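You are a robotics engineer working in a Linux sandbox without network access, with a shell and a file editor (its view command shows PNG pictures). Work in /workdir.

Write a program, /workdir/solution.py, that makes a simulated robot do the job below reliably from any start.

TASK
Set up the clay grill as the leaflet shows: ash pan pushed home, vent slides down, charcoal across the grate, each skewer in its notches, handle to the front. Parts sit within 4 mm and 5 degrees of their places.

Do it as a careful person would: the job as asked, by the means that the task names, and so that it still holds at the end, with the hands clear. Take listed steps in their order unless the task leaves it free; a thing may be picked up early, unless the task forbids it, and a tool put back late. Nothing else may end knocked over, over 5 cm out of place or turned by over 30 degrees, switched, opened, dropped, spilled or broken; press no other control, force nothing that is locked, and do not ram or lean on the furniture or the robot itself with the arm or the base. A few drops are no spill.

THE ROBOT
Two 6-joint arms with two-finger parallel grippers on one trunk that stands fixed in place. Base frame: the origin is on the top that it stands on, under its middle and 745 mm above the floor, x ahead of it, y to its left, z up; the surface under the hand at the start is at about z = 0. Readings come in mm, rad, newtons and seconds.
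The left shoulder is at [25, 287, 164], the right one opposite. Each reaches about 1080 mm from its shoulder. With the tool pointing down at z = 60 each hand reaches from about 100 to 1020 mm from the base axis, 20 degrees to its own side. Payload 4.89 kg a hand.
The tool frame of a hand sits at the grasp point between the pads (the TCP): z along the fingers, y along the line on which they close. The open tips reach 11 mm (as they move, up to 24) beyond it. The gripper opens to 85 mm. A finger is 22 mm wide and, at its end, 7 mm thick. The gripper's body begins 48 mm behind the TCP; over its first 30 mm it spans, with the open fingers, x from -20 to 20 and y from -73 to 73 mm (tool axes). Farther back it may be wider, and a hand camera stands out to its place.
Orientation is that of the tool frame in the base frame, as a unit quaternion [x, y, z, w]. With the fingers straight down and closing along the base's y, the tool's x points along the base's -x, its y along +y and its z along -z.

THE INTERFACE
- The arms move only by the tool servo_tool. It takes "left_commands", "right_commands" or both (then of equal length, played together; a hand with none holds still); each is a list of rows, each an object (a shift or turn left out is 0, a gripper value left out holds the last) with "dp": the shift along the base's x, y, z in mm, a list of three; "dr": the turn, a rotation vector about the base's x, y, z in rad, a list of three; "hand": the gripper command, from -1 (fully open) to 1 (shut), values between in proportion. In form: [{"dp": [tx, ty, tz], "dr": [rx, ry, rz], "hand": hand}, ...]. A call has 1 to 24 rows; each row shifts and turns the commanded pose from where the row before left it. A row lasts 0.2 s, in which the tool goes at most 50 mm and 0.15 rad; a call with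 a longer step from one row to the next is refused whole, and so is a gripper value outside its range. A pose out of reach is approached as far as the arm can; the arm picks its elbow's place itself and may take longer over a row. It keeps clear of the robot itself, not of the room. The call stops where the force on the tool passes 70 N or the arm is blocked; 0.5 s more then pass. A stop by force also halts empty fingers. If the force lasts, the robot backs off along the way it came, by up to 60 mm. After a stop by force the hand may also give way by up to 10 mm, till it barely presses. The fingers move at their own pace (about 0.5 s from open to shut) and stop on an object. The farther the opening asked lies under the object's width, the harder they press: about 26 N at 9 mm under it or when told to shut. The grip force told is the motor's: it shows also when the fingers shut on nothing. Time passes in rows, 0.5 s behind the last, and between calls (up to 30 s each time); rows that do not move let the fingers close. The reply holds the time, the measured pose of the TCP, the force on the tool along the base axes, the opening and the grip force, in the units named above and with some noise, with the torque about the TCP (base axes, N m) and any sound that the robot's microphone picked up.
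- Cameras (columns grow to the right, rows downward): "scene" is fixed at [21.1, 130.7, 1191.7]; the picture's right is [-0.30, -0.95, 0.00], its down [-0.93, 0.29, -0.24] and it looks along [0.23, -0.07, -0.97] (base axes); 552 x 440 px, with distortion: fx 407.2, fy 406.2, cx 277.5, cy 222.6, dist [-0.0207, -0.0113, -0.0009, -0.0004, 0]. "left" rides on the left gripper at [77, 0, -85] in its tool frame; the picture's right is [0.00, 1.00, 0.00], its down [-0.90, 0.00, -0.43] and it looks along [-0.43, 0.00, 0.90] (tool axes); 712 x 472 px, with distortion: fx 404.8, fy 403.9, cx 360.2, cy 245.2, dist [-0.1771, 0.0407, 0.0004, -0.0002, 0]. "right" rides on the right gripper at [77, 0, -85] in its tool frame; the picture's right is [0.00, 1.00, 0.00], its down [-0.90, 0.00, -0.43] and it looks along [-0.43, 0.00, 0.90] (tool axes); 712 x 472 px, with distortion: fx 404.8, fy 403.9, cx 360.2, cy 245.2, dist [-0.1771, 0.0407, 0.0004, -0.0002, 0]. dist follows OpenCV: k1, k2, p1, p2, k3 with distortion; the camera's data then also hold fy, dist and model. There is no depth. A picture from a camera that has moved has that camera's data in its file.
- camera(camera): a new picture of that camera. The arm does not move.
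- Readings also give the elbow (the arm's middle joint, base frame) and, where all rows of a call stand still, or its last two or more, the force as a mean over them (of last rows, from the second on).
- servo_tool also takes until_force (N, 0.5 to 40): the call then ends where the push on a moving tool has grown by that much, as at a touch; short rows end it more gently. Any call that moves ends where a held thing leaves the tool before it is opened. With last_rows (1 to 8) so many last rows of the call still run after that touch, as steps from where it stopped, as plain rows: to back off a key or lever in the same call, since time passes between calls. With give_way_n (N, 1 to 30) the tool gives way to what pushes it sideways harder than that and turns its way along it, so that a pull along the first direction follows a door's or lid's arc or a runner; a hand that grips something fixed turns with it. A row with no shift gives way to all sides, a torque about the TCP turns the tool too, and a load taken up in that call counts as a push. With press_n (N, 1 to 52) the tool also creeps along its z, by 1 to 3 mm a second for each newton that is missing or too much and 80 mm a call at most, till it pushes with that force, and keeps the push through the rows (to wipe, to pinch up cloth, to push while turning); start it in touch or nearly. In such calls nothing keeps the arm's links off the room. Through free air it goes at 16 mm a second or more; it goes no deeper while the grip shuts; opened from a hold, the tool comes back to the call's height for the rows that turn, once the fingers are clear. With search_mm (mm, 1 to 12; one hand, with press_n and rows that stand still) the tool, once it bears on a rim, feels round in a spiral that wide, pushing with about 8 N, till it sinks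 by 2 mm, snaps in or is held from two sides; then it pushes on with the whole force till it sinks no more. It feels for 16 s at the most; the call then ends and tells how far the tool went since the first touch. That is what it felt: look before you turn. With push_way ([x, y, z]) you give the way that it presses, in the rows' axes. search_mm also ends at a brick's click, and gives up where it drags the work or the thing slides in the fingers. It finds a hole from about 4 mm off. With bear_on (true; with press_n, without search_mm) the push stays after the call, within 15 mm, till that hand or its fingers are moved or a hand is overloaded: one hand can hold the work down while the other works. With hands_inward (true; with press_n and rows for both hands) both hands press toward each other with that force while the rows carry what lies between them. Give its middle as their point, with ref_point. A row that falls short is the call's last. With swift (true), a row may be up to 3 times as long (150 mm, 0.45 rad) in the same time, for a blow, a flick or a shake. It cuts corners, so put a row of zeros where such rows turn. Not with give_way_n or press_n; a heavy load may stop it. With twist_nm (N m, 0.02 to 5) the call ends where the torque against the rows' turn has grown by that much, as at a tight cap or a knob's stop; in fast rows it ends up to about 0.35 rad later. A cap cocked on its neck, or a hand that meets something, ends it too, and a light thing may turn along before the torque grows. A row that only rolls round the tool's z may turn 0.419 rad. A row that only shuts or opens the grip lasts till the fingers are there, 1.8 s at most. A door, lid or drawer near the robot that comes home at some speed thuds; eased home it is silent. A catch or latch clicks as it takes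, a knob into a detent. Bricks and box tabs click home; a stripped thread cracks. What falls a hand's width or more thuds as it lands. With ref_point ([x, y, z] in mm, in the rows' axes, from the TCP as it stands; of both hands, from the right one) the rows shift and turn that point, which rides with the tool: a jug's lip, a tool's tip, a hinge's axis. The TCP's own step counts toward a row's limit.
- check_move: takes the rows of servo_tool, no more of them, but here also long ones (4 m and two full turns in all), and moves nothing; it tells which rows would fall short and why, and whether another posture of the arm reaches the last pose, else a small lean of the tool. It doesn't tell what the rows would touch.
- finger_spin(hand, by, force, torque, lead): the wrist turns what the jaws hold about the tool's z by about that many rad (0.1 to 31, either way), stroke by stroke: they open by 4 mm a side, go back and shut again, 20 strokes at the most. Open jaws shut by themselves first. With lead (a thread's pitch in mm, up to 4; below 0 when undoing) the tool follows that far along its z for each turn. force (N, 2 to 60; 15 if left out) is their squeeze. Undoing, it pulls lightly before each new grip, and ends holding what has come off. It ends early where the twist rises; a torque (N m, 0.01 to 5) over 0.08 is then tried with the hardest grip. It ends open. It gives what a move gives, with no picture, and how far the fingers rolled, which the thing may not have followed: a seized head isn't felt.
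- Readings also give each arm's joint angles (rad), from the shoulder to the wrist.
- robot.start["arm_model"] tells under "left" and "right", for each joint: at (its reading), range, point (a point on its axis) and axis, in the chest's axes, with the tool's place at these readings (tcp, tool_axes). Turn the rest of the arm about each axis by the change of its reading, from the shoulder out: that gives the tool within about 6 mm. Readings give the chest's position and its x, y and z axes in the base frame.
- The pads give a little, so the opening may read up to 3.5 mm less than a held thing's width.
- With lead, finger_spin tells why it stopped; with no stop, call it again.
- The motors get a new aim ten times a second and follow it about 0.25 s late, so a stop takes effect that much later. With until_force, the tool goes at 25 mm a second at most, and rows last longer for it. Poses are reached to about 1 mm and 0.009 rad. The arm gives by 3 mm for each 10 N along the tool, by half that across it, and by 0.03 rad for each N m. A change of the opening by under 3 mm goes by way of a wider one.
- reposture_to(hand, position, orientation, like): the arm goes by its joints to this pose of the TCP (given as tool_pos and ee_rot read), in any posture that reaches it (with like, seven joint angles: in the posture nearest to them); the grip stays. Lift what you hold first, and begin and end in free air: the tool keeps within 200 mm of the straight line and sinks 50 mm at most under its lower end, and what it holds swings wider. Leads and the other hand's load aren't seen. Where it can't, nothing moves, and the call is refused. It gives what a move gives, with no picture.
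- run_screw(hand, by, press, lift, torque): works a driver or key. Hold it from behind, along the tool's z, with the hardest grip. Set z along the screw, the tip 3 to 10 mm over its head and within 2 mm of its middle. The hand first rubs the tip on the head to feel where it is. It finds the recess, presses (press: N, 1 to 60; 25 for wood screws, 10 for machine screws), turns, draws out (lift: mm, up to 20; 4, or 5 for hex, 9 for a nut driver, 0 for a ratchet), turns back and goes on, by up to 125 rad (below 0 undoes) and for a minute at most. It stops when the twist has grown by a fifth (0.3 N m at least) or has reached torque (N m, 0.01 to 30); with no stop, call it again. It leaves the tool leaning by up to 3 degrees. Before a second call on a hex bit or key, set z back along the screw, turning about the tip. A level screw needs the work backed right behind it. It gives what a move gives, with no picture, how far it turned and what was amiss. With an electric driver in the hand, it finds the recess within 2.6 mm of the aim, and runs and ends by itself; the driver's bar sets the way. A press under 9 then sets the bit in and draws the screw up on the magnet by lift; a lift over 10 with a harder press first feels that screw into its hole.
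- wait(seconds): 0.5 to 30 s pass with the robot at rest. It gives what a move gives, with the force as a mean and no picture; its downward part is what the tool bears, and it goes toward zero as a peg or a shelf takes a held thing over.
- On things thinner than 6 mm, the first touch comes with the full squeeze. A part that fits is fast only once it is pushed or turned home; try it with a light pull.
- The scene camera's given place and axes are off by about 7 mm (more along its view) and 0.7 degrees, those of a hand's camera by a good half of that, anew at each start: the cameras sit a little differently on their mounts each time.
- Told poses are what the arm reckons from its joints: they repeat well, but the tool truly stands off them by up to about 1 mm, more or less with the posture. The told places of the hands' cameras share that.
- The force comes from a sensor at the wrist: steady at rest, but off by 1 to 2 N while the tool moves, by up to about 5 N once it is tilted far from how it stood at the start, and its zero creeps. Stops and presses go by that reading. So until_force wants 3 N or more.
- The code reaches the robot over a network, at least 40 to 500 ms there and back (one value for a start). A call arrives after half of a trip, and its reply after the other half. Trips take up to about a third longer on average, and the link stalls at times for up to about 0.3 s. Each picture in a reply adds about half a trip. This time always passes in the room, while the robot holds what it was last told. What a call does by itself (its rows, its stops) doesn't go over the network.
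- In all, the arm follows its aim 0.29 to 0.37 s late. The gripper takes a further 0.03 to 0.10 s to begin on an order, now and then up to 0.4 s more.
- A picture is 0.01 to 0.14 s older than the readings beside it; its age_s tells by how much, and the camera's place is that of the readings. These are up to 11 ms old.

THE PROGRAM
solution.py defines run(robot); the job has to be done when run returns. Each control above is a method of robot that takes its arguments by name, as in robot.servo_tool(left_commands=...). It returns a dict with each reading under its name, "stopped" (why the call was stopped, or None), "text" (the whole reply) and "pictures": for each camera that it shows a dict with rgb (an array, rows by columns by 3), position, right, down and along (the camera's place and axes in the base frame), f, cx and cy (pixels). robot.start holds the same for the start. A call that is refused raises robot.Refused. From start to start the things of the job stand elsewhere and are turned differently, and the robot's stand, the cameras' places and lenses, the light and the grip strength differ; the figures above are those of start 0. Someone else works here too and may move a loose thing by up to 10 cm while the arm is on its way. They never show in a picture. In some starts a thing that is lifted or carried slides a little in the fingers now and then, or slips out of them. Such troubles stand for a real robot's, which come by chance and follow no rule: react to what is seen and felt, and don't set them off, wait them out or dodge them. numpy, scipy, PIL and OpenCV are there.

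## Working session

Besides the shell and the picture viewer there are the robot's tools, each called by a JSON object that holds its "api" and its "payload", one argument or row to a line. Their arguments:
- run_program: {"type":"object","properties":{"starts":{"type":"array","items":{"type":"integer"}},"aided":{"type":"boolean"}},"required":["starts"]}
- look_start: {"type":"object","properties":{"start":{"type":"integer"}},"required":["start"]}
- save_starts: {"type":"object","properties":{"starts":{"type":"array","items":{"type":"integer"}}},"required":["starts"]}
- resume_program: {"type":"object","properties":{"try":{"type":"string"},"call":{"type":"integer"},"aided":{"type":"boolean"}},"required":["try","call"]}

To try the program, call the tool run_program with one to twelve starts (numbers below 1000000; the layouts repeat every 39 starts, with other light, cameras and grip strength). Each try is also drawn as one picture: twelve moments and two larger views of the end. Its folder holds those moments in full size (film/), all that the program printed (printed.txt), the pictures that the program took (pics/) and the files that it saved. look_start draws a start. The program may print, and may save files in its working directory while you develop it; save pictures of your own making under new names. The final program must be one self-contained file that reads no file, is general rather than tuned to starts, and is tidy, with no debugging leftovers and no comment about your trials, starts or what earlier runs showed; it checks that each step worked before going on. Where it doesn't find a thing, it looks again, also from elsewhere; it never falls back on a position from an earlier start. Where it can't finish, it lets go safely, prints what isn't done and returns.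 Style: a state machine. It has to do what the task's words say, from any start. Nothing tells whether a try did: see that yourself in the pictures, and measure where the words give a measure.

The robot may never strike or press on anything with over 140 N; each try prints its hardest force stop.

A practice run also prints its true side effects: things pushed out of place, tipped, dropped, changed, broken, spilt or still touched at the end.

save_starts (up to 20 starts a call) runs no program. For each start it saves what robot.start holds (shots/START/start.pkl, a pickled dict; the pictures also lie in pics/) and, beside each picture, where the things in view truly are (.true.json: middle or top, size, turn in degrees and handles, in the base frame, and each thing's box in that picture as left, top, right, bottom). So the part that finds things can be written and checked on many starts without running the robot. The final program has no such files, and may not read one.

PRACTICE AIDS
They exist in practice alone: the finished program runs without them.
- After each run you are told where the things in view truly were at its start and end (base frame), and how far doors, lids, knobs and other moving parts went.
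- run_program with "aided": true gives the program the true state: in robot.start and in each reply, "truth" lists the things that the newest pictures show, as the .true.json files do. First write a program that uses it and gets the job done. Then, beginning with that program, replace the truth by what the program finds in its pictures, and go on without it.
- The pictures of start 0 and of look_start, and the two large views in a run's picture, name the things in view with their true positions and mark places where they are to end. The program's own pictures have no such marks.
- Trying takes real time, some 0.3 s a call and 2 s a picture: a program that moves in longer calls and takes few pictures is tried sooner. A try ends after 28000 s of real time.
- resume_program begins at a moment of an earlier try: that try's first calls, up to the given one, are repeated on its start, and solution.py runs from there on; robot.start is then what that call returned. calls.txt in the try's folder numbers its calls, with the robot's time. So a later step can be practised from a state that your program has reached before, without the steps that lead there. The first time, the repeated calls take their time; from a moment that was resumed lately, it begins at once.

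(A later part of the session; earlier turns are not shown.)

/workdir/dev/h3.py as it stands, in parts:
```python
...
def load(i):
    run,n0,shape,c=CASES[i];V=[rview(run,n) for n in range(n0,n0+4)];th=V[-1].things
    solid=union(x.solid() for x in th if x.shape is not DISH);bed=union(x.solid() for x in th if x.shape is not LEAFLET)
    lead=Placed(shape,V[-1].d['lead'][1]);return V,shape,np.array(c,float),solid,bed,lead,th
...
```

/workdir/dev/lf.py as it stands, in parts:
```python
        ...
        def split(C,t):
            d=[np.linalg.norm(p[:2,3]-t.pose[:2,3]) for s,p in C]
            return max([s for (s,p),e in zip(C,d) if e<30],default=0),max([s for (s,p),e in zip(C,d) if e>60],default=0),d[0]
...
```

View /workdir/runs/062_start163/film.png

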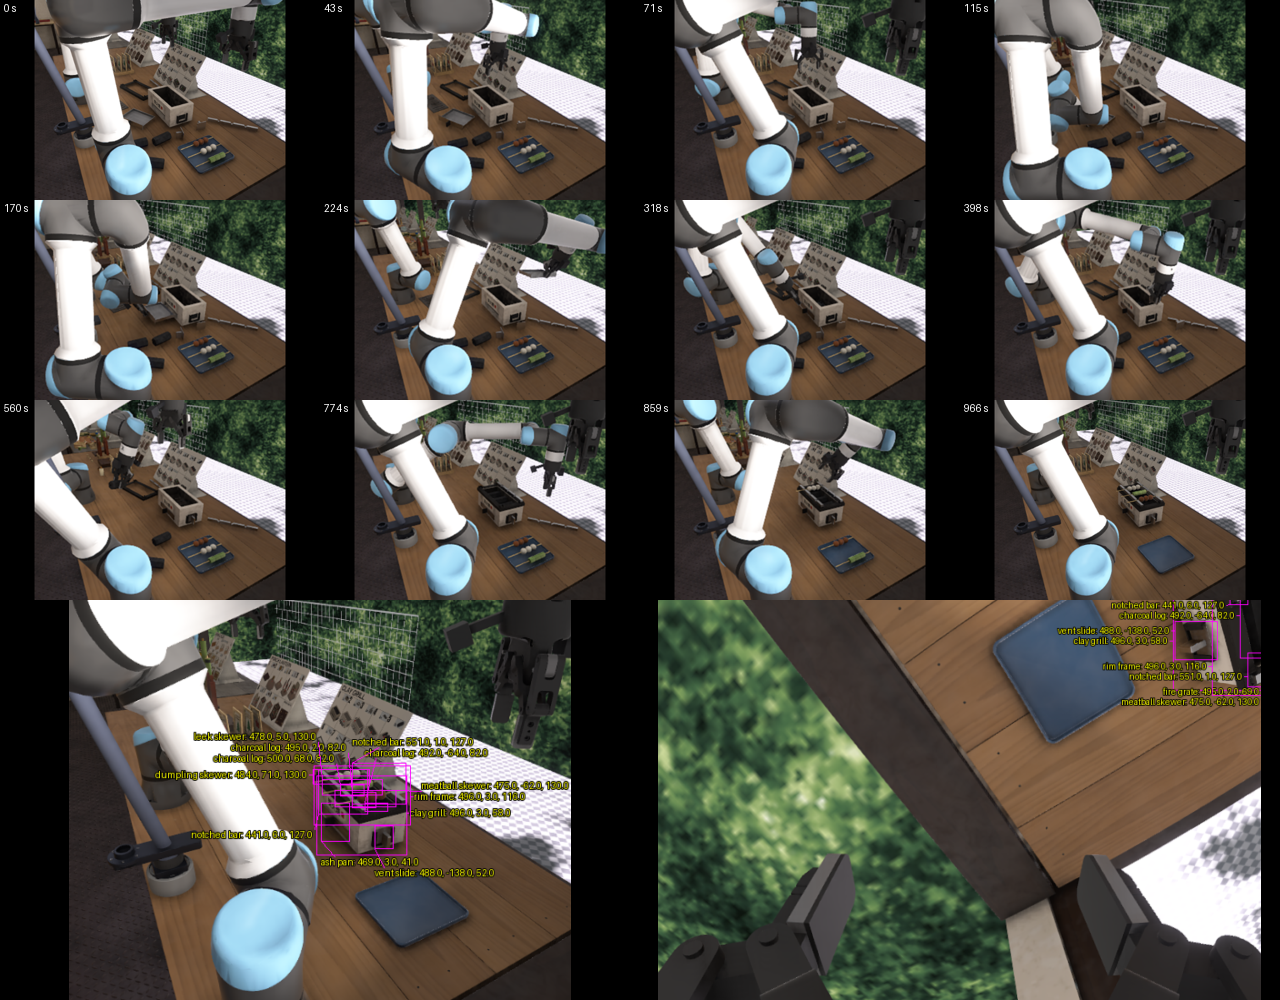

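```bash
cd /workdir; wc -l dev/src/*.py; head -c 1500 runs/062_start163/printed.txt; ls runs/062_start163 runs/062_start163/film; sed -n 1,140p runs/062_start163/calls.txt | cut -c1-150 | awk 'NR>28 && NR<120'
```

```text
   197 dev/src/10_geometry.py
   195 dev/src/20_shapes.py
   151 dev/src/30_arm.py
   238 dev/src/40_hand.py
   454 dev/src/50_vision.py
   174 dev/src/60_workshop.py
   348 dev/src/62_plan.py
   551 dev/src/70_job.py
  2308 total
Setback: the ash pan stays 45 mm short of its place
The grill is set up.
runs/062_start163:
calls.txt
film
film.png
pics
printed.txt
solution.py

runs/062_start163/film:
00_0s.png
01_43s.png
02_71s.png
03_115s.png
04_170s.png
05_224s.png
06_318s.png
07_398s.png
08_560s.png
09_774s.png
10_859s.png
11_966s.png
29 67.0 s servo_tool
30 67.1 s camera
31 70.6 s servo_tool
32 70.7 s camera
33 86.3 s servo_tool
34 91.3 s servo_tool
35 97.4 s servo_tool
36 103.0 s servo_tool
37 108.0 s servo_tool
38 109.0 s servo_tool
39 109.0 s camera
40 110.5 s servo_tool
41 111.5 s servo_tool
42 111.6 s camera
43 114.2 s servo_tool
44 115.4 s servo_tool
45 117.0 s servo_tool
46 119.2 s servo_tool
47 121.6 s servo_tool
48 122.6 s servo_tool
49 122.7 s camera
50 124.3 s servo_tool
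51 129.9 s servo_tool
52 131.4 s servo_tool
53 135.6 s servo_tool
54 135.7 s camera
55 137.3 s servo_tool
56 142.9 s servo_tool
57 144.5 s servo_tool
58 148.7 s servo_tool
59 148.8 s camera
60 150.5 s servo_tool
61 156.1 s servo_tool
62 157.8 s servo_tool
63 162.2 s servo_tool
64 162.3 s camera
65 163.9 s servo_tool
66 169.5 s servo_tool
67 171.0 s servo_tool
68 175.2 s servo_tool
69 175.2 s camera
70 176.8 s servo_tool
71 182.4 s servo_tool
72 184.2 s servo_tool
73 188.7 s servo_tool
74 188.7 s camera
75 190.4 s servo_tool
76 196.0 s servo_tool
77 197.7 s servo_tool
78 201.9 s servo_tool
79 203.5 s wait
80 208.8 s servo_tool
81 213.2 s servo_tool
82 218.8 s servo_tool
83 224.0 s servo_tool
84 227.8 s servo_tool
85 228.8 s servo_tool
86 230.3 s servo_tool
87 232.4 s servo_tool
88 234.0 s servo_tool
89 235.2 s servo_tool
90 236.6 s servo_tool
91 239.6 s servo_tool
92 239.7 s camera
93 243.5 s servo_tool
94 248.9 s servo_tool
95 254.7 s servo_tool
96 258.9 s servo_tool
97 264.5 s servo_tool
98 266.7 s servo_tool
99 267.7 s servo_tool
100 267.8 s camera
101 269.3 s servo_tool
102 270.3 s servo_tool
103 270.4 s camera
104 273.7 s servo_tool
105 275.1 s servo_tool
106 276.7 s servo_tool
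107 279.0 s servo_tool
108 282.8 s servo_tool
109 284.8 s servo_tool
110 284.9 s camera
111 286.6 s servo_tool
112 292.2 s servo_tool
113 295.7 s servo_tool
114 301.4 s servo_tool
115 301.4 s camera
116 303.1 s servo_tool
117 308.7 s servo_tool
118 311.9 s servo_tool
119 314.1 s servo_tool
```

```bash
cd /workdir; cat dev/src/70_job.py
```

```text
# ------------------------------------------------------------------------------ the state machine

PARTS = Counter([FRAME, PAN, GRATE, LOG, LOG, LOG, BAR, BAR, DISH, *SKEWERS, SLIDE, SLIDE])
WHOLE_TABLE = (0, 820), (-880, 680)
SURVEY = [(520, 30), (230, 30), (230, 330), (520, 330)], [(520, -570), (230, -570), (230, -270), (520, -270)]
ALL_ROUND = (0, 0, 420), (-100, 0, 320), (50, 87, 320), (50, -87, 320)
ASLANT = -0.6, 0.6
HELD_FAST = np.array([0.8, 0.5, 0.2, 0.15 * DEG, 0.25 * DEG, 0.4 * DEG])
HELD_SLID = np.array([3.5, 0.8, 3.5, 0.4 * DEG, 4.5 * DEG, 1.0 * DEG])
SLIPS = [turn(Y, tip * DEG) @ shift(z=sink) for tip in (0, -9, 9, -20, 20) for sink in (0, 7)]
JOLTS = [shift(x, y, z) for x, y in ((0, 0), (8, 0), (-8, 0), (0, 8), (0, -8)) for z in (0, 9)]
MISTAKES = [turn(Z, math.pi), shift(20), shift(-20), shift(y=24), shift(y=-24)]
PROBES = (0, 0), (0, 0), (1.3, 0), (-1.3, 0), (0, 1.3), (0, -1.3)
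LONGEST_PUSH = 42.0
MOST_MOVES, PATIENCE = 10, 30


def around(point, reach):
    return (point[0] - reach, point[0] + reach), (point[1] - reach, point[1] + reach)


class Job:
    """Each state is a method that does one thing, checks it and returns the next state."""

    def __init__(self, robot):
        self.robot = robot
        self.shop = Workshop(robot)
        self.planner = Planner(self.shop)
        self.views, self.leads, self.suspects, self.lookouts, self.disproved = [], [], [], [], []
        self.plan, self.tries, self.setbacks, self.pushed = None, 0, 0, 0.0
        self.moves, self.rejected, self.doubts, self.impasses = Counter(), Counter(), [], []
        self.surveyed = self.reviewed = False

    def run(self):
        state = self.survey
        while state:
            try:
                state = state()
            except (Setback, self.robot.Refused) as trouble:
                print("Setback:", trouble)
                self.setbacks += 1
                if self.setbacks > PATIENCE + 3:
                    break
                state = self.recover
        undone = [goal.name for goal in GOALS if goal.name not in self.shop.seated or goal.name in self.doubts]
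        print("Not done: " + ", ".join(undone) if undone else "The grill is set up.")

    # ---- getting to know the table

    def survey(self):
        """Pictures the whole table from above, and after a setback from another height."""
        shop, height = self.shop, (480, 560, 520)[self.setbacks % 3]
        self.views = [view for hand, spots in zip(shop.hands, SURVEY) for spot in spots
                      for view in shop.look_down(hand, *spot, height)]
        if not all(self.views_of(hand) for hand in shop.hands):
            raise Setback("a hand finds no way over the table")
        return self.find_grill

    def views_of(self, hand):
        return [view for view in self.views if view.mount is hand.mount]

    def find_grill(self):
        """Finds the two tall things, so that the hands can come lower."""
        shop = self.shop
        for hand in shop.hands:
            calibrate_by_pads(self.views_of(hand))
        shop.things = []
        area = WHOLE_TABLE
        for shape in (GRILL, LEAFLET):
            found = likely_places(self.views, shape, area, shop.solid(), 1)
            if not found:
                raise Setback(f"the {shape.name} is not to be seen")
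            shop.things.append(Placed(shape, found[0][1]))
            x, y = found[0][1][:2, 3]
            area = (x - 150, x + 450), (y - 550, y + 600)
        shop.grill, shop.leaflet = shop.things
        shop.fence()
        return self.calibrate

    def calibrate(self):
        """Learns how each camera sits on its hand, from close views of the grill's rim."""
        shop, views = self.shop, list(self.views)
        for hand in shop.hands[::-1]:
            top, close = shop.grill.pose[:3, 3] + 115 * Z, []
            for heading, height in ((-1.3, 240), (0, 190), (1.3, 240)):
                way = np.array([math.cos(heading), math.sin(heading), 0])
                poses = [station(top - 40 * way + (height + more) * Z, top + 45 * way, heading) for more in (0, 60)]
                close += shop.look_from(hand, poses)
            if calibrate_by_grill(self.views_of(hand) + close, shop.grill) < 0.7:
                raise Setback("the grill is not where it was seen")
            views += close
        starts = [shop.leaflet.pose @ shift(y=y) for y in (-20, 0, 20)]
        if refit(views, shop.leaflet, shop.grill.solid(), spread_of(4, 1.2), spread_of(9, 2.5), starts).share < 0.4:
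            raise Setback("the leaflet is not where it was seen")
        return self.find_front

    def find_front(self):
        """Tells the grill's front from its back by the seal over the slot."""
        shop, grill = self.shop, self.shop.grill
        if grill.pose[0, 1] < 0:
            grill.pose = grill.pose @ turn(Z, math.pi)
        front = front_shown(self.views, grill.pose)
        for far in (130, 190):
            if front is None:
                views = shop.look_near(moved(grill.pose, SEAL), [260 * Z - far * grill.pose[:3, 1]])
                front = front_shown(views, grill.pose)
        if front is None:
            raise Setback("the grill's near side is not to be seen")
        if not front:
            grill.pose = grill.pose @ turn(Z, math.pi)
        return self.find_parts

    def missing(self):
        return PARTS - Counter(thing.shape for thing in self.shop.things)

    def search(self, views, area):
        """Adds those of the missing parts to what is known that some views show standing in an area."""
        shop, middle = self.shop, self.shop.grill.pose[1, 3]
        area = np.clip(area, [[0], [middle - 640]], [[850], [middle + 600]])
        for shape, count in self.missing().items() if views else ():
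            for thing in find_standing(views, shape, area, shop.solid(), count, shop.ground):
                if all(apart(thing.pose, old.pose)[0] > 12 for old in self.disproved if old.shape is shape):
                    shop.things.append(thing)

    def plan_sweep(self):
        """Lists the spots from above which the cameras see all of the table, ever more closely."""
        middle = self.shop.grill.pose[1, 3]
        self.lookouts = [(hand, x, middle + hand.arm.side * far, height)
                         for height in (480, 400, 330) for hand in self.shop.hands
                         for far in np.arange(0.3 * height, 560, 0.6 * height)
                         for x in np.arange(220, 700, 0.55 * height)]

    def find_parts(self):
        """Looks for the parts in the survey's views, together and one by one."""
        self.search(self.views, around(self.shop.grill.pose[:2, 3], 700))
        for view in self.views:
            self.search([view], around(view.eye(), 300))
        self.surveyed = True
        self.plan_sweep()
        return self.take_stock

    def take_stock(self):
        """Where a part is missing, looks first where it was lost and then all over the table."""
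        self.leads = [lead for lead in self.leads if lead.shape in self.missing()]
        if self.leads:
            return self.inspect
        if self.suspects:
            return self.second_look
        if self.lookouts and set(self.missing()) - {DISH}:
            return self.sweep
        self.shop.fence()
        return self.choose

    def sweep(self):
        for view in self.shop.look_down(*self.lookouts.pop(0)):
            self.search([view], around(view.eye(), 300))
        return self.take_stock

    def lose(self, thing):
        if thing in self.shop.things:
            self.shop.remove(thing)
        self.leads.append(thing)
        self.plan_sweep()

    def inspect(self):
        """Looks from all round at the place where a part was lost, and at what it may have struck."""
        shop, lead = self.shop, self.leads.pop()
        spot = lead.pose[:3, 3] * (1, 1, 0)
        views, area = shop.look_near(spot, ALL_ROUND), around(spot, 220)
        shop.follow_grill(views, 2)
        self.recheck(views, spot)
        self.search(views, area)
        for shape in self.missing() if views else ():
            shop.things += self.hunt(views, shape, area, lead)
        return self.take_stock

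    def hunt(self, views, shape, area, lead):
        """A part that has toppled, lies on others or is stuck on its way in, as a list of one or none."""
        shop = self.shop
        solid, bed = shop.solid(), shop.bed()
        seeds = [pose for level in (0, 64, 118) for _, pose in likely_places(views, shape, area, solid, 3, level, 0.3)]
        seeds += [standing(*lead.pose[:2, 3], yaw_of(lead.pose)), *tumbles(views, shape, area, solid)]
        fallen = [settled(shape, seed, bed) for seed in seeds]
        stuck = [pose for goal in GOALS if goal.shape is shape and goal.name not in shop.seated
                 for pose in stepwise(entry_poses(goal, shop.base(goal)), 10)]
        found = [*fits_from(views, shape, fallen, solid, shop.room()),
                 *fits_from(views, shape, stuck, solid, shop.room(shop.grill, *shop.all(FRAME)))]
        found.sort(key=lambda pair: pair[0] * (1 if at_rest(pair[1], bed) else 0.6))
        return [thing for _, thing in found[-1:]]

    def recheck(self, views, spot):
        """Measures the loose parts near a spot anew, and the seated ones."""
        shop = self.shop
        for thing in shop.loose(*GRIPS):
            if thing.solid().distance(spot[None])[0] < 150:
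                self.measure(views, thing, shop.solid(thing), 2.5)
        self.audit(views, GOALS)

    def audit(self, views, goals):
        """Notes those of some goals whose seated parts seem out of place."""
        for goal in goals:
            if goal.name in self.shop.seated and goal.name not in self.doubts:
                pose, (share, seen), flaw = self.reassess(views, goal)
                if seen > 8 and (flaw if share > 0.6 else not self.shop.covered(goal)):
                    self.suspects.append((goal, pose))

    def reassess(self, views, goal):
        """Where some views show a seated part: its pose, the support for that and what is wrong with it."""
        thing = self.shop.seated[goal.name]
        copy = Placed(thing.shape, thing.pose)
        fit = self.gauge(views, copy, self.shop.solid(thing))
        return copy.pose, fit, self.flaw(copy, goal, 2.2 if self.shop.covered(goal) else 1.2)

    def second_look(self):
        """Looks closely at a seated part that seemed out of place; it counts as loose if that is borne out."""
        shop, (goal, seemed) = self.shop, self.suspects.pop(0)
        thing = shop.seated.get(goal.name)
        if thing:
            views = shop.look_into(goal, ASLANT)
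            shop.follow_grill(views, 2)
            pose, (share, seen), flaw = self.reassess(views, goal)
            if seen > 30 and share < 0.45:
                self.lose(thing)
            elif flaw and share > SURE + 0.1 * shop.covered(goal) and apart(pose, seemed)[0] < 3:
                print("Moved:", flaw)
                thing.pose = pose
                shop.unseat(thing)
        return self.take_stock

    # ---- putting one part in its place

    def open_goal(self):
        return next((goal for goal in GOALS if goal.name not in self.shop.seated), None)

    def choose(self):
        """Plans the next move toward the leaflet's first open step."""
        shop, goal = self.shop, self.open_goal()
        if goal is None:
            return self.finish if self.reviewed else self.review
        if goal.shape is PAN and self.pushed < LONGEST_PUSH and self.planner.push_needed()[1]:
            return self.make_room
        place = (shop.base(goal) @ goal.place)[:3, 3]
        almost = [thing for thing in shop.loose(goal.shape) if math.dist(thing.pose[:3, 3], place) < 20]
        if almost and not self.flaw(almost[0], goal):
            shop.seated[goal.name] = almost[0]
            return self.choose
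        self.plan, self.tries, self.reviewed = None, 0, False
        self.moves[goal.name] += 1
        if self.moves[goal.name] <= MOST_MOVES and not (almost and self.rejected[goal.name] > 3):
            self.plan = almost and self.planner.drag(almost[0], goal) or self.planner.next_move(goal)
        if self.plan:
            return self.approach
        if almost:
            shop.seated[goal.name] = almost[0]
            self.doubts.append(goal.name)
            return self.choose
        return self.reconsider

    def reconsider(self):
        """Where there is no plan for a step, seeks its parts anew; the second time it gives up."""
        goal = self.open_goal()
        things = self.shop.loose(goal.shape)
        if goal.name in self.impasses:
            print(f"There is no way to bring the {goal.name} to its place." if things
                  else f"The {goal.name} is not to be seen.")
            return self.finish
        self.impasses.append(goal.name)
        self.disproved = []
        for thing in things:
            self.lose(thing)
        self.plan_sweep()
        return self.take_stock

    def make_room(self):
        """Pushes the leaflet a little to the side, where it stands in the ash pan's way."""
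        shop, leaflet = self.shop, self.shop.leaflet
        side, far = self.planner.push_needed()
        far = min(far + 4, LONGEST_PUSH - self.pushed)
        self.pushed += far
        edge = moved(leaflet.pose, (side * 210, 0, 130))
        hands = sorted(shop.hands, key=lambda hand: math.dist(hand.arm.base, edge))
        for hand, push in itertools.product(hands, PUSHES[side]):
            start, end = (leaflet.pose @ shift(-side * way) @ push.tool for way in (0, PUSH_GAP + far))
            if Space(hand.arm, shop.room(leaflet), None, [0]).least([start, end]) < 5:
                continue
            if shop.reach(hand, shift(z=80) @ start, [start, end]):
                hand.set_gap(0)
                hand.feel_to([start], 15, "the leaflet's edge")
                hand.follow([end], step=3, until_force=8)
                leaflet.pose = leaflet.pose @ shift(-side * max(0, apart(start, hand.pose)[0] - PUSH_GAP))
                hand.move([start, shift(z=80) @ start], step=15)
                hand.set_gap(FULL_GAP)
                views = shop.look_near(edge, [leaflet.pose[:3, :3] @ (0, far, 300) for far in (-60, -200)])
                locate(views, leaflet, shop.solid(leaflet), spread_of(3, 2))
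                break
        return self.choose

    def measure(self, views, thing, solid, sideways):
        """Fits a loose thing anew. Where the newest view doesn't bear it out, it is lost."""
        tilted = thing.pose[2, 2] < 0.9999
        near, far = (spread_of(way, way * (40 / thing.shape.radius + 0.12), 0.3 + tilted, tilted)
                     for way in (sideways, 4))
        refit(views, thing, solid, near, far, [thing.pose @ mistake for mistake in MISTAKES])
        share, seen = support(views[-1:], thing, solid)
        if seen > 20 and share < 0.55:
            self.disproved.append(thing)
            self.lose(thing)
        return thing in self.shop.things

    def approach(self):
        """Brings the hand before the thing and measures it anew, from afar and from close by."""
        shop, (_, thing, hand, grip, _, poses) = self.shop, self.plan
        hand.set_gap(FULL_GAP)
        if not any(shop.reach(hand, backed(thing.pose @ grip.tool, distance), poses)
                   for distance in (STANDOFF + 0.7 * thing.shape.radius, STANDOFF)):
            raise Setback(f"there is no way to the {thing.shape.name}")
        views = [shop.look(hand)]
        self.confirm(views, 2.5)
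        hand.set_gap(grip.opening)
        hand.move([backed(thing.pose @ grip.tool, 34)])
        self.confirm(views + [shop.look(hand)], 1.25)
        return self.grip if grip.lifts else self.drag

    def confirm(self, views, sideways):
        """Makes sure that the thing to be taken stands as the plan has it."""
        _, thing, _, grip, _, poses = self.plan
        seen = self.measure(views, thing, self.shop.solid(thing), sideways)
        distance, angle = apart(thing.pose @ grip.tool, poses[0])
        if not seen or distance > 10 or angle > 12 * DEG:
            raise Setback(f"the {thing.shape.name} is not where it was seen")

    def grip(self):
        """Takes hold of the thing and lifts it clear."""
        shop, (_, thing, hand, grip, *_) = self.shop, self.plan
        tool = thing.pose @ grip.tool
        lift = lift_off(hand.arm, shop.room(thing), thing, grip)
        if not lift and not shop.in_slot(thing):
            raise Setback(f"the {thing.shape.name} lies under something")
        hand.feel_to([backed(tool, 28), tool], 5, "the " + thing.shape.name)
        if thing.shape in SKEWERS:
            hand.pinch(grip.width)
        else:
            hand.set_gap(0)
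        if not hand.holds() or not fits(hand.gap, grip):
            self.lose(thing)
            raise Setback(f"the fingers read {hand.gap} mm on the {thing.shape.name}")
        hand.load, hand.held_gap = Placed(thing.shape, inverse(hand.aim) @ thing.pose, held=True), hand.gap
        shop.remove(thing)
        if shop.in_slot(thing):
            self.withdraw()
        else:
            hand.move(lift, step=10)
        return self.carry

    def drag(self):
        """Takes the part lightly between the fingertips and slides it to its place."""
        shop, (_, thing, hand, grip, goal, _) = self.shop, self.plan
        tool = thing.pose @ grip.tool
        hand.feel_to([backed(tool, 28), tool], 5, "the " + thing.shape.name)
        hand.set_gap(grip.width - 3)
        hand.follow([entry_poses(goal, shop.base(goal))[-1] @ grip.tool], step=1.5, spin=0.03, until_force=6)
        shop.remove(thing)
        return self.release

    def entry(self):
        """The tool poses that take the held part along its entry."""
        hand, goal = self.plan.hand, self.plan.goal
        return [pose @ inverse(hand.load.pose) for pose in entry_poses(goal, self.shop.base(goal))]

    def withdraw(self):
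        """Takes the held part back along its entry, from where it has got to."""
        hand, entry = self.plan.hand, self.entry()
        way = stepwise(entry, 6)[:-1]
        passed = np.argmin([apart(pose, hand.pose)[0] for pose in way])
        hand.move(way[:max(passed, 1)][::-1], step=12)

    def carry(self):
        if not self.shop.reach(self.plan.hand, self.entry()[0], self.entry()):
            raise Setback(f"there is no way to carry the {self.plan.goal.shape.name}")
        return self.align if self.plan.goal.name else self.seat

    def align(self):
        """Measures the part in the hand and the grill under it, until the part stands true before its entry.

        Of the rim frame the camera sees little but the long sides, which can't show a shift along them.
        """
        shop, (_, thing, hand, grip, goal, _) = self.shop, self.plan
        views, shown = [], (0.1 if thing.shape is FRAME else 1, 1, 1, 1, 1, 1)
        for _ in range(3):
            view, believed = shop.look(hand), hand.load.pose
            has_slid = support([view], hand.load, shop.solid()).share < 0.45
            views = [view] if has_slid else views + [view]
            starts = [slip @ believed for slip in SLIPS]
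            share = refit(views, hand.load, shop.solid(), HELD_FAST * shown, HELD_SLID * shown, starts).share
            if share < 0.48 or abs(hand.gap - hand.held_gap) > 1.5:
                hand.load.pose = believed
                raise Setback(f"the {thing.shape.name} is no longer held as it was taken")
            shop.follow_grill([view], 0.6, hand.load.solid().at(hand.pose))
            held = grip._replace(tool=inverse(hand.load.pose))
            if place_room(hand.arm, shop.room(), MAST, held, goal, shop.base(goal))[0] < -3:
                raise Setback(f"the {thing.shape.name} has slid too far in the fingers")
            distance, angle = apart(hand.aim, self.entry()[0])
            hand.move(self.entry()[:1], step=8, spin=0.05)
            if distance < 2.5 and angle < 2 * DEG:
                break
        return self.seat

    def seat(self):
        """Moves the part along its entry until it meets something, which should be its place.

        The move ends sooner where the fingers' knuckles would shove the grill.
        """
        shop, (_, thing, hand, grip, goal, _) = self.shop, self.plan
        probe = shift(*shop.base(goal)[:3, :2] @ PROBES[self.tries])
        *way, home = [probe @ pose for pose in self.entry()]
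        inward = unit(home[:3, 3] - way[-1][:3, 3])
        near, beyond = (shift(*depth * inward) @ home for depth in (-goal.short - 6, 3.5 if goal.name else 12))
        end = next((pose for pose in straight(beyond, near, 0.5)
                    if shop.grill.solid().gap(moved_balls(pose, bulk_of(hand_balls(grip.width)))) > 1.2), near)
        if not hand.follow([*way, near], step=4, until_force=goal.push):
            hand.follow([end], step=1.5, until_force=goal.push)
        if not hand.holds():
            raise Setback(f"the {thing.shape.name} has left the fingers")
        short = (home[:3, 3] - hand.pose[:3, 3]) @ inward
        if short < goal.short or not goal.name:
            return self.release
        self.tries += 1
        self.withdraw()
        if self.tries >= (len(PROBES) if short < 70 else 2):
            raise Setback(f"the {thing.shape.name} stays {short:.0f} mm short of its place")
        return self.align

    def release(self):
        """Lets go of the part and draws the hand back."""
        shop, (_, thing, hand, grip, goal, _) = self.shop, self.plan
        thing.pose = shop.base(goal) @ goal.place
        hand.load = None
        shop.things.append(thing)
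        hand.set_gap(grip.release)
        if goal.nudge:
            hand.move([shift(*goal.nudge * shop.grill.pose[:3, 0]) @ hand.aim], step=1.5)
        hand.move([backed(hand.aim, 25)], step=8)
        hand.move([backed(hand.aim, STANDOFF - 25)])
        hand.set_gap(FULL_GAP)
        return self.verify if goal.name else self.sight_grill

    def verify(self):
        """Looks from two sides, in doubt from four, whether the part sits in its place; else it counts as loose."""
        shop, (_, thing, hand, _, goal, _) = self.shop, self.plan
        views = [shop.look(hand)]
        for ways in ([0], ASLANT):
            views += shop.look_into(goal, ways)
            grill = shop.follow_grill(views, 3)
            thing.pose = shop.base(goal) @ goal.place
            seen = (grill.seen < 60 or grill.share > 0.5) and self.gauge(views, thing, shop.solid(thing)).share > 0.5
            if seen and not self.flaw(thing, goal):
                self.audit(views, [other for other in GOALS if other.shape is goal.shape is LOG])
                shop.seated[goal.name] = thing
                return self.take_stock
        if not seen:
            self.lose(thing)
            raise Setback(f"the {goal.name} is not seen in its place")
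        self.rejected[goal.name] += 1
        raise Setback(self.flaw(thing, goal))

    def gauge(self, views, thing, solid):
        """Fits a part that should sit where it is believed to, but may stand proud or askew."""
        starts = [jolt @ thing.pose for jolt in JOLTS]
        return refit(views, thing, solid, spread_of(1.2, 1, 0.5, 0.2), spread_of(3, 3, 3, 2), starts)

    def flaw(self, thing, goal, lenience=1.0):
        """How far a part is off its place, in words; None where it sits well. It can't sink into its seat."""
        place = self.shop.base(goal) @ goal.place
        step, spin = min((difference(place, thing.pose @ spin) for spin in thing.shape.turns),
                         key=lambda pair: np.linalg.norm(pair[1]))
        angle = np.linalg.norm(spin) / DEG
        if max(math.hypot(*step[:2]) / 3.2, step[2] / 3.5, -step[2] / 6, angle / 4.5) > lenience:
            return f"the {goal.name} lies {np.linalg.norm(step):.0f} mm and {angle:.0f} degrees off its place"
        return None

    def review(self):
        """Looks over the finished grill once more."""
        shop = self.shop
        spot = shop.grill.pose[:3, 3] + 60 * Z
        views = shop.look_near(spot, ALL_ROUND[1:])
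        shop.follow_grill(views, 2)
        self.recheck(views, spot)
        self.doubts = [goal.name for goal in GOALS if goal.name in self.doubts
                       and self.flaw(Placed(goal.shape, self.reassess(views, goal)[0]), goal)]
        self.reviewed = True
        return self.take_stock

    # ---- after a setback

    def recover(self):
        """Sets down what a hand still holds, or frees the hand and looks again."""
        shop = self.shop
        reply = self.robot.wait(seconds=1)
        for hand in shop.hands:
            hand.read(reply)
            hand.aim = hand.pose
        if self.plan:
            self.planner.shun(self.plan)
            hand = self.plan.hand
            if hand.load and hand.holds():
                plan = self.planner.set_down(self.plan) if self.setbacks < PATIENCE else None
                self.plan, self.tries = plan or self.plan, 0
                return self.carry if plan else self.let_go
        return self.free_hand

    def let_go(self):
        """Lowers what a hand holds until it rests on something."""
        hand = self.plan.hand
        lowest = moved(hand.pose @ hand.load.pose, hand.load.shape.balls[:, :3])[:, 2].min()
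        hand.follow([shift(z=-lowest - 3) @ hand.aim], step=4, until_force=4)
        return self.free_hand

    def free_hand(self):
        """Opens the working hand and draws it back from the things."""
        if self.plan:
            (_, thing, hand, grip, *_), self.plan = self.plan, None
            if hand.load:
                thing.pose, hand.load = hand.pose @ hand.load.pose, None
                self.lose(thing)
            if hand.gap < grip.release:
                hand.set_gap(grip.release)
            if self.shop.space(hand).clearance(backed(hand.aim)) > self.shop.space(hand).clearance(hand.aim):
                hand.follow([backed(hand.aim)], step=15)
            hand.set_gap(FULL_GAP)
        if self.setbacks >= PATIENCE:
            return self.finish
        return self.sight_grill if self.surveyed else self.survey

    def sight_grill(self):
        """Makes sure of the grill's place, for it may have been shifted."""
        shop = self.shop
        views = shop.look_near(shop.grill.pose[:3, 3], [(0, 0, 420)])
        shop.follow_grill(views, 3, far=105)
        return self.take_stock

    def finish(self):
        """Takes both hands out of the way."""
        for hand in self.shop.hands:
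            self.shop.retire(hand)
        return None


def run(robot):
    Job(robot).run()
```

```bash
cd /workdir; ls runs/062_start163/pics | head -60 | tr '\n' ' '; cat dev/rlib.py | head -50
```

```text
000_left.json 000_left.png 000_right.json 000_right.png 000_scene.json 000_scene.png 004_left.json 004_left.png 006_left.json 006_left.png 009_left.json 009_left.png 011_left.json 011_left.png 015_right.json 015_right.png 018_right.json 018_right.png 020_right.json 020_right.png 023_right.json 023_right.png 026_right.json 026_right.png 028_right.json 028_right.png 031_right.json 031_right.png 037_left.json 037_left.png 039_left.json 039_left.png 042_left.json 042_left.png 054_right.json 054_right.png 057_right.json 057_right.png 066_right.json 066_right.png 072_right.json 072_right.png 079_right.json 079_right.png 085_right.json 085_right.png 091_right.json 091_right.png 097_right.json 097_right.png 119_right.json 119_right.png 128_left.json 128_left.png 132_left.json 132_left.png 140_left.json 140_left.png 146_left.json 146_left.png from vlib import *
SH={s.name:s for s in NAMES.values()}
def rview(run,n):
    f=glob.glob(f'/workdir/runs/{run}/v{n:03}.pkl')[0];d=pickle.load(open(f,'rb'))
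    pic=dict(d['pic']);pic['rgb']=cv2.imdecode(pic['rgb'],1)
    v=View(pic,d['tool'][:3,3],Placed(None,d['mount']),d['gap'],Solid(*d['arms']));v.d=d;v.hand=d['hand'];v.n=n
    v.things=[Placed(SH[a],b,c) for a,b,c in d['things']]
    v.truth=[Placed(NAMES[t['name']],true_pose(t)) for t in d['truth'] if t['name'] in NAMES]
    return v
def montage(ims,cols,out='/workdir/dev/a.png'):
    while len(ims)%cols: ims.append(np.zeros_like(ims[0]))
    cv2.imwrite(out,np.vstack([np.hstack(ims[i:i+cols]) for i in range(0,len(ims),cols)]))
if __name__=='__main__':
    run=sys.argv[1];mode=sys.argv[2];ns=list(map(int,sys.argv[3:]));ims=[]
    for n in ns:
        v=rview(run,n);im=overlay(v,[t for t in {'t':v.truth,'b':v.things,'n':[]}[mode] if t.shape is not LEAFLET],1.0 if len(ns)<7 else 0.7)
        cv2.putText(im,f"{n} {v.d['state']} {v.hand}",(5,20),0,0.6,(0,255,255),2);ims.append(im)
    montage(ims,1 if len(ns)==1 else 2 if len(ns)<7 else 3)
def survey_views(run,upto=14):
    V=[rview(run,n) for n in range(1,upto+1)];M={}
    for n in range(upto+1,60):
        d=pickle.load(open(f'/workdir/runs/{run}/v{n:03}.pkl','rb'));M.setdefault(d['hand'],Placed(None,d['mount']))
        if len(M)==2: break
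    for v in V: v.mount=M.get(v.hand,v.mount)
    return V
```

```bash
cd /workdir; cat dev/src/60_workshop.py; ls runs/062_start163/pics/*.png | sed 's/.*\///' | tr '\n' ' '; cat runs/062_start163/pics/054_right.json | head -c 600; grep -n "def overlay" -A14 dev/vlib.py
```

```text
# ----------------------------------------------------------------------------------- the workshop

TABLE, MAST = box(1500, 1500, (-60, -3)), box(46, 46, (0, 175)) + box(18, 18, (0, 1200))
PARKS = [np.array([swing, -0.4, 1.6, 1.2, math.pi / 2, 0]) for swing in (-0.6, -1.1, -0.1, 0.3)]


class Workshop:
    """The table with what is known to stand on it, and the two hands, of which one works at a time."""

    def __init__(self, robot):
        self.robot = robot
        self.hands = [Hand(robot, name) for name in ("left", "right")]
        self.things, self.seated = [], {}
        self.grill, self.leaflet = None, None
        self.extent = np.zeros((0, 2))
        self.unknown = box((330, 1500), 1500, (0, 280)) + box((200, 330), 1500, (0, 70))

    def other(self, hand):
        return self.hands[hand is self.hands[0]]

    def all(self, *shapes):
        return [thing for thing in self.things if thing.shape in shapes]

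    def loose(self, *shapes):
        """The things of some shapes, or of all, that are neither the grill nor seated in it."""
        return [thing for thing in (self.all(*shapes) if shapes else self.things)
                if thing is not self.grill and thing not in self.seated.values()]

    def unseat(self, thing):
        self.seated = {name: other for name, other in self.seated.items() if other is not thing}

    def remove(self, thing):
        self.unseat(thing)
        self.things.remove(thing)

    def solid(self, *without):
        """The things that stand in the room, as far as they can hide others."""
        return union(thing.solid() for thing in self.things if thing.shape is not DISH and thing not in without)

    def bed(self, *without):
        """All on which a part may come to lie."""
        return self.solid(self.leaflet, *without) + union(dish.solid() for dish in self.all(DISH))

    def room(self, *without):
        """All that a hand must not meet."""
        return TABLE + MAST + self.unknown + self.solid(*without) + union(dish.solid() for dish in self.all(DISH))

    def fence(self):
        """Bars the table to the left and right of the known things, and the room's corner behind it."""
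        points = np.vstack([self.extent] + [thing.balls()[:, :2] for thing in self.things])
        self.extent = np.array([points.min(0), points.max(0)])
        right, left = self.extent[:, 1] + (-130, 100)
        back = self.leaflet.balls()[:, 0].max() - 30
        self.unknown = (box((330, 1500), (left, 1500), (0, 280)) + box((200, 330), (left, 1500), (0, 70))
                        + box((330, 1500), (-1500, right), (0, 100)) + box((200, 330), (-1500, right), (0, 70))
                        + box((back, 1500), (-1500, self.grill.pose[1, 3] - 420), (0, 1500)))

    def base(self, goal):
        """The frame in which a goal is given: the table's, the grill's, or that of the part which bears it."""
        if not goal.name:
            return np.eye(4)
        pose, yaw = self.seated.get(goal.on, self.grill).pose, yaw_of(self.grill.pose)
        return standing(*pose[:2, 3], yaw + wrapped(2 * (yaw_of(pose) - yaw)) / 2)

    def covered(self, goal):
        """Whether a goal lies under the rim frame, where less of it shows and the frame's play blurs its place."""
        return "rim frame" in self.seated and goal.place[2, 3] < 100

    def in_slot(self, thing):
        return thing.shape in (PAN, SLIDE) and self.grill.solid().gap(thing.balls()) < -2

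    def follow_grill(self, views, spread, cover=Solid(), far=0):
        """Fits the grill anew by its rim or the frame on it, and with it all that is seated in it.

        It is sought as far as given from its old place. Its height is fitted too, for the arms differ a little,
        but is not kept. Returns the support of the fit.
        """
        crown = self.seated.get("rim frame", self.grill)
        copy = Placed(crown.shape, crown.pose)
        ticks = range(-far, far + 1, 35)
        starts = [shift(x, y) @ crown.pose for x in ticks for y in ticks if far]
        near, wide = spread_of(spread, spread / 2, spread / 3.5), spread_of(10, 7, 0.7)
        fit = refit(views, copy, self.solid(crown) + cover, near, wide, starts)
        if fit.share > SURE:
            change = shift(z=crown.pose[2, 3] - copy.pose[2, 3]) @ copy.pose @ inverse(crown.pose)
            for thing in (self.grill, *self.seated.values()):
                thing.pose = change @ thing.pose
        return fit

    def ground(self, pose):
        """The height of what lies under a place: the dish's floor or the table."""
        point = np.array([[*pose[:2, 3], 2.0]])
        return 5.0 * any(dish.solid().distance(point)[0] < 0 for dish in self.all(DISH))

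    def space(self, hand, other_joints=None):
        other = self.other(hand)
        other_balls = other.balls(other.joints if other_joints is None else other_joints)
        load = hand.load.balls() if hand.load else None
        return Space(hand.arm, self.room(), other_balls, [min(hand.gap, FULL_GAP)], load)

    def travel(self, hand, pose):
        """Takes a hand to a pose past the other arm as it stands. Returns whether there was a way."""
        space = self.space(hand)
        legs = space.route(hand.aim, pose) if space.clearance(pose) >= 1 else None
        for leg in legs or ():
            hand.move(leg)
        return legs is not None

    def parks(self, hand, poses=()):
        """The joint angles at which a hand can wait while the other is at some poses, the best first."""
        for joints in PARKS:
            if Space(self.other(hand).arm, Solid(), hand.balls(joints), [FULL_GAP]).least(poses, 2) >= 2:
                yield joints

    def park(self, hand, joints):
        return hand.is_at(joints) or self.travel(hand, hand.arm.tool(joints))

    def retire(self, hand):
        return any(self.park(hand, joints) for joints in PARKS[:2])

    def reach(self, hand, pose, then=()):
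        """Takes a hand to a pose, with the other arm clear of it and of the poses to follow.

        Returns whether there was a way.
        """
        other = self.other(hand)
        for joints in sorted(self.parks(other, [pose, *then]), key=other.is_at, reverse=True):
            if self.space(hand, joints).clearance(pose) < 1:
                continue
            parked = self.park(other, joints) or self.retire(hand) and self.park(other, joints)
            if parked and self.travel(hand, pose):
                return True
        return False

    def look(self, hand):
        picture = self.robot.camera(camera=hand.name)["pictures"][hand.name]
        arms = union(each.arm.solid(each.joints) for each in self.hands) + MAST
        return View(picture, hand.pose[:3, 3], hand.mount, hand.gap, arms)

    def look_from(self, hand, poses):
        """A view from the first of some tool poses that a hand can reach, as a list of one or none."""
        for pose in poses:
            if self.space(hand, PARKS[1]).clearance(pose) > MARGIN and self.reach(hand, pose):
                return [self.look(hand)]
        return []

    def look_down(self, hand, x, y, height):
        """A view of the table from above a spot or, near the arm's column, from a little farther out."""
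        spot = np.array([x, y, 0.0])
        out = unit(spot - hand.arm.base * (1, 1, 0))
        return self.look_from(hand, [station(spot + height * Z + far * out, spot, heading)
                                     for heading in (0, 0.8, -0.8) for far in (0, 50, 100, 150)])

    def look_at(self, hand, target, offset):
        """A view of a target from an offset, with the hand turned as little as may be."""
        now = math.atan2(-hand.aim[1, 0], -hand.aim[0, 0])
        headings = sorted(np.arange(8) * math.pi / 4, key=lambda way: abs(wrapped(way - now)))
        return self.look_from(hand, [station(target + scale * np.asarray(offset), target, heading)
                                     for scale in (1, 1.3) for heading in headings])

    def look_near(self, target, offsets):
        """Such views by whichever hand can take them, the one that is nearer first."""
        views = []
        for offset in offsets:
            first, second = sorted(self.hands, key=lambda hand: math.dist(hand.pose[:3, 3], target))
            views += self.look_at(first, target, offset) or self.look_at(second, target, offset)
        return views

    def look_into(self, goal, ways):
        """Views of a goal's place, from the side that shows it best and turned from there by some angles."""
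        offsets = [(self.grill.pose @ turn(Z, way))[:3, :3] @ goal.seen_from for way in ways]
        return self.look_near((self.base(goal) @ goal.place)[:3, 3], offsets)
000_left.png 000_right.png 000_scene.png 004_left.png 006_left.png 009_left.png 011_left.png 015_right.png 018_right.png 020_right.png 023_right.png 026_right.png 028_right.png 031_right.png 037_left.png 039_left.png 042_left.png 054_right.png 057_right.png 066_right.png 072_right.png 079_right.png 085_right.png 091_right.png 097_right.png 119_right.png 128_left.png 132_left.png 140_left.png 146_left.png 156_left.png 158_left.png 166_left.png 169_left.png 184_left.png 189_left.png 192_left.png 200_left.png 208_left.png 210_left.png 216_right.png 219_right.png 227_right.png 235_right.png 237_right.png 242_right.png 245_right.png 255_right.png 257_right.png 265_right.png 267_right.png 277_left.png 280_left.png 289_left.png 298_left.png 300_left.png 305_left.png 308_left.png 314_left.png 323_left.png 326_left.png 332_right.png 335_right.png 341_right.png 350_right.png 352_right.png 357_left.png 360_left.png 367_left.png 369_left.png 377_left.png 379_left.png 384_left.png 387_left.png 393_left.png 401_left.png 403_left.png 408_left.png 411_left.png 418_left.png 426_left.png 428_left.png 434_right.png 437_right.png 447_right.png 449_right.png 457_right.png 459_right.png 463_right.png 466_right.png 476_right.png 484_right.png 486_right.png 492_left.png 495_left.png 503_left.png 511_left.png 513_left.png 515_left.png 517_left.png 519_left.png {"position": [189.2, 11.0, 200.4], "right": [0.4719, -0.8817, 0.0007], "down": [-0.8787, -0.4703, -0.0821], "along": [0.0727, 0.0381, -0.9966], "f": 404.8, "cx": 360.2, "cy": 245.2, "fy": 403.9, "dist": [-0.1771, 0.0407, 0.0004, -0.0002, 0], "model": "radial", "age_s": 0.04}16:def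 overlay(v,things,sc=1.0,crop=None,gamma=0.7):
17-    im=v.rgb[:,:,::-1];im=(255*(im/np.percentile(im,99.5)).clip(0,1)**gamma).astype(np.uint8);im=cv2.resize(im,None,fx=sc,fy=sc,interpolation=cv2.INTER_CUBIC)
18-    for t in things:
19-        for tr in traces([v],t,union(o.solid() for o in things if o is not t and not o.held)):
20-            m,trust=tr.nearest(np.zeros(len(tr.weights)),1.3)
21-            for u,k in zip((tr.pixels+0.5)*sc-0.5,trust): cv2.circle(im,(int(round(u[0])),int(round(u[1]))),1 if sc>1.4 else 0,(0,255,0) if k>0.35 else (0,0,255),-1)
22-    im=im[::-1,::-1]
23-    if crop: im=im[int(crop[1]*sc):int(crop[3]*sc),int(crop[0]*sc):int(crop[2]*sc)]
24-    return im.copy()
25-def err(t,ref):
26-    best=None
27-    for S in t.shape.turns:
28-        d,r=difference(ref.pose,t.pose@S)
29-        if best is None or np.linalg.norm(r)<np.linalg.norm(best[1]): best=(d,r)
30-    return np.r_[best[0],best[1]/DEG]
```

```bash
cd /workdir/dev; cat > proj.py <<'EOF'
import cv2,json,sys,numpy as np
def draw(run,name,boxes):
    im=cv2.imread(f'/workdir/runs/{run}/pics/{name}.png');c=json.load(open(f'/workdir/runs/{run}/pics/{name}.json'))
    im=(255*(im/np.percentile(im,99.5)).clip(0,1)**0.7).astype(np.uint8)
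    R=np.array([c['right'],c['down'],c['along']]);K=np.array([[c['f'],0,c['cx']],[0,c['fy'],c['cy']],[0,0,1]])
    for (x,y,yaw,hx,hy,z),col in boxes:
        a=np.radians(yaw);cs=[(-hx,-hy),(hx,-hy),(hx,hy),(-hx,hy),(-hx,-hy)]
        P=np.array([[x+np.cos(a)*u-np.sin(a)*v,y+np.sin(a)*u+np.cos(a)*v,z] for (u0,v0),(u1,v1) in zip(cs,cs[1:]) for u,v in zip(np.linspace(u0,u1,30),np.linspace(v0,v1,30))])
        Q=(P-c['position'])@R.T;Q=Q[(Q[:,2]>10)&(np.abs(Q[:,:2]).max(1)<1.3*Q[:,2])]
        if len(Q):
            for u in cv2.projectPoints(Q,np.zeros(3),np.zeros(3),K,np.array(c['dist']))[0][:,0]: cv2.circle(im,(int(u[0]),int(u[1])),2,col,-1)
    im=im[::-1,::-1].copy();cv2.putText(im,name,(5,25),0,0.8,(0,255,255),2);return cv2.resize(im,None,fx=.62,fy=.62)
if __name__=='__main__':
    B=[((448,25,-90,125,68,115),(0,255,0)),((496,3,-94,125,68,115),(0,0,255))]
    ims=[draw('062_start163',n,B) for n in '031_right 037_left 039_left 042_left 054_right 057_right 066_right 072_right 079_right 085_right 091_right 097_right'.split()]
    cv2.imwrite('a.png',np.vstack([np.hstack(ims[i:i+3]) for i in range(0,12,3)]))
EOF
python3 proj.py
```

```text
(no output)
```

View /workdir/dev/a.png

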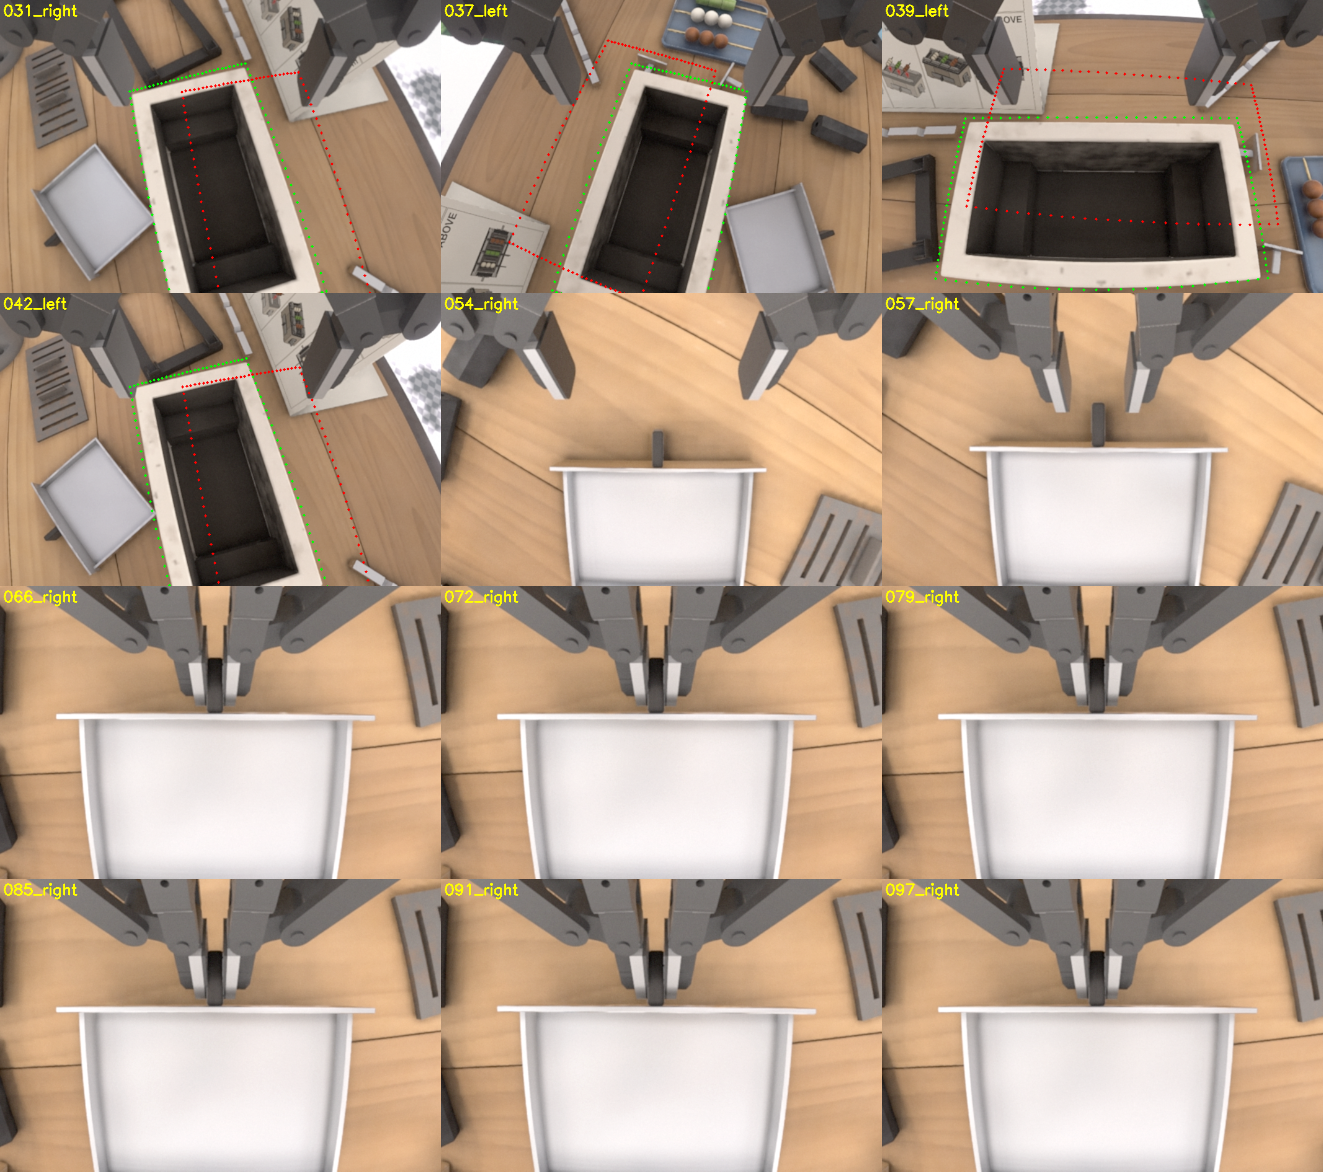

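```bash
cd /workdir/runs/062_start163/film; python3 - <<'EOF'
import cv2,numpy as np
fs=['02_71s','03_115s','04_170s','05_224s','06_318s','11_966s']
ims=[]
for f in fs:
    im=cv2.imread(f+'.png');h,w=im.shape[:2]
    c=im[int(h*.3):int(h*.75),int(w*.3):int(w*.8)];c=cv2.resize(c,(440,int(440*c.shape[0]/c.shape[1])),interpolation=cv2.INTER_CUBIC)
    c=(255*(c/255.)**.75).astype(np.uint8)
    for x in range(0,440,55): cv2.line(c,(x,0),(x,c.shape[0]),(0,255,0),1) if x in (220,275,330) else None
    cv2.putText(c,f,(5,20),0,.6,(0,255,255),2);ims.append(c)
cv2.imwrite('/workdir/dev/a.png',np.vstack([np.hstack(ims[:3]),np.hstack(ims[3:])]))
EOF
```

```text
(no output)
```

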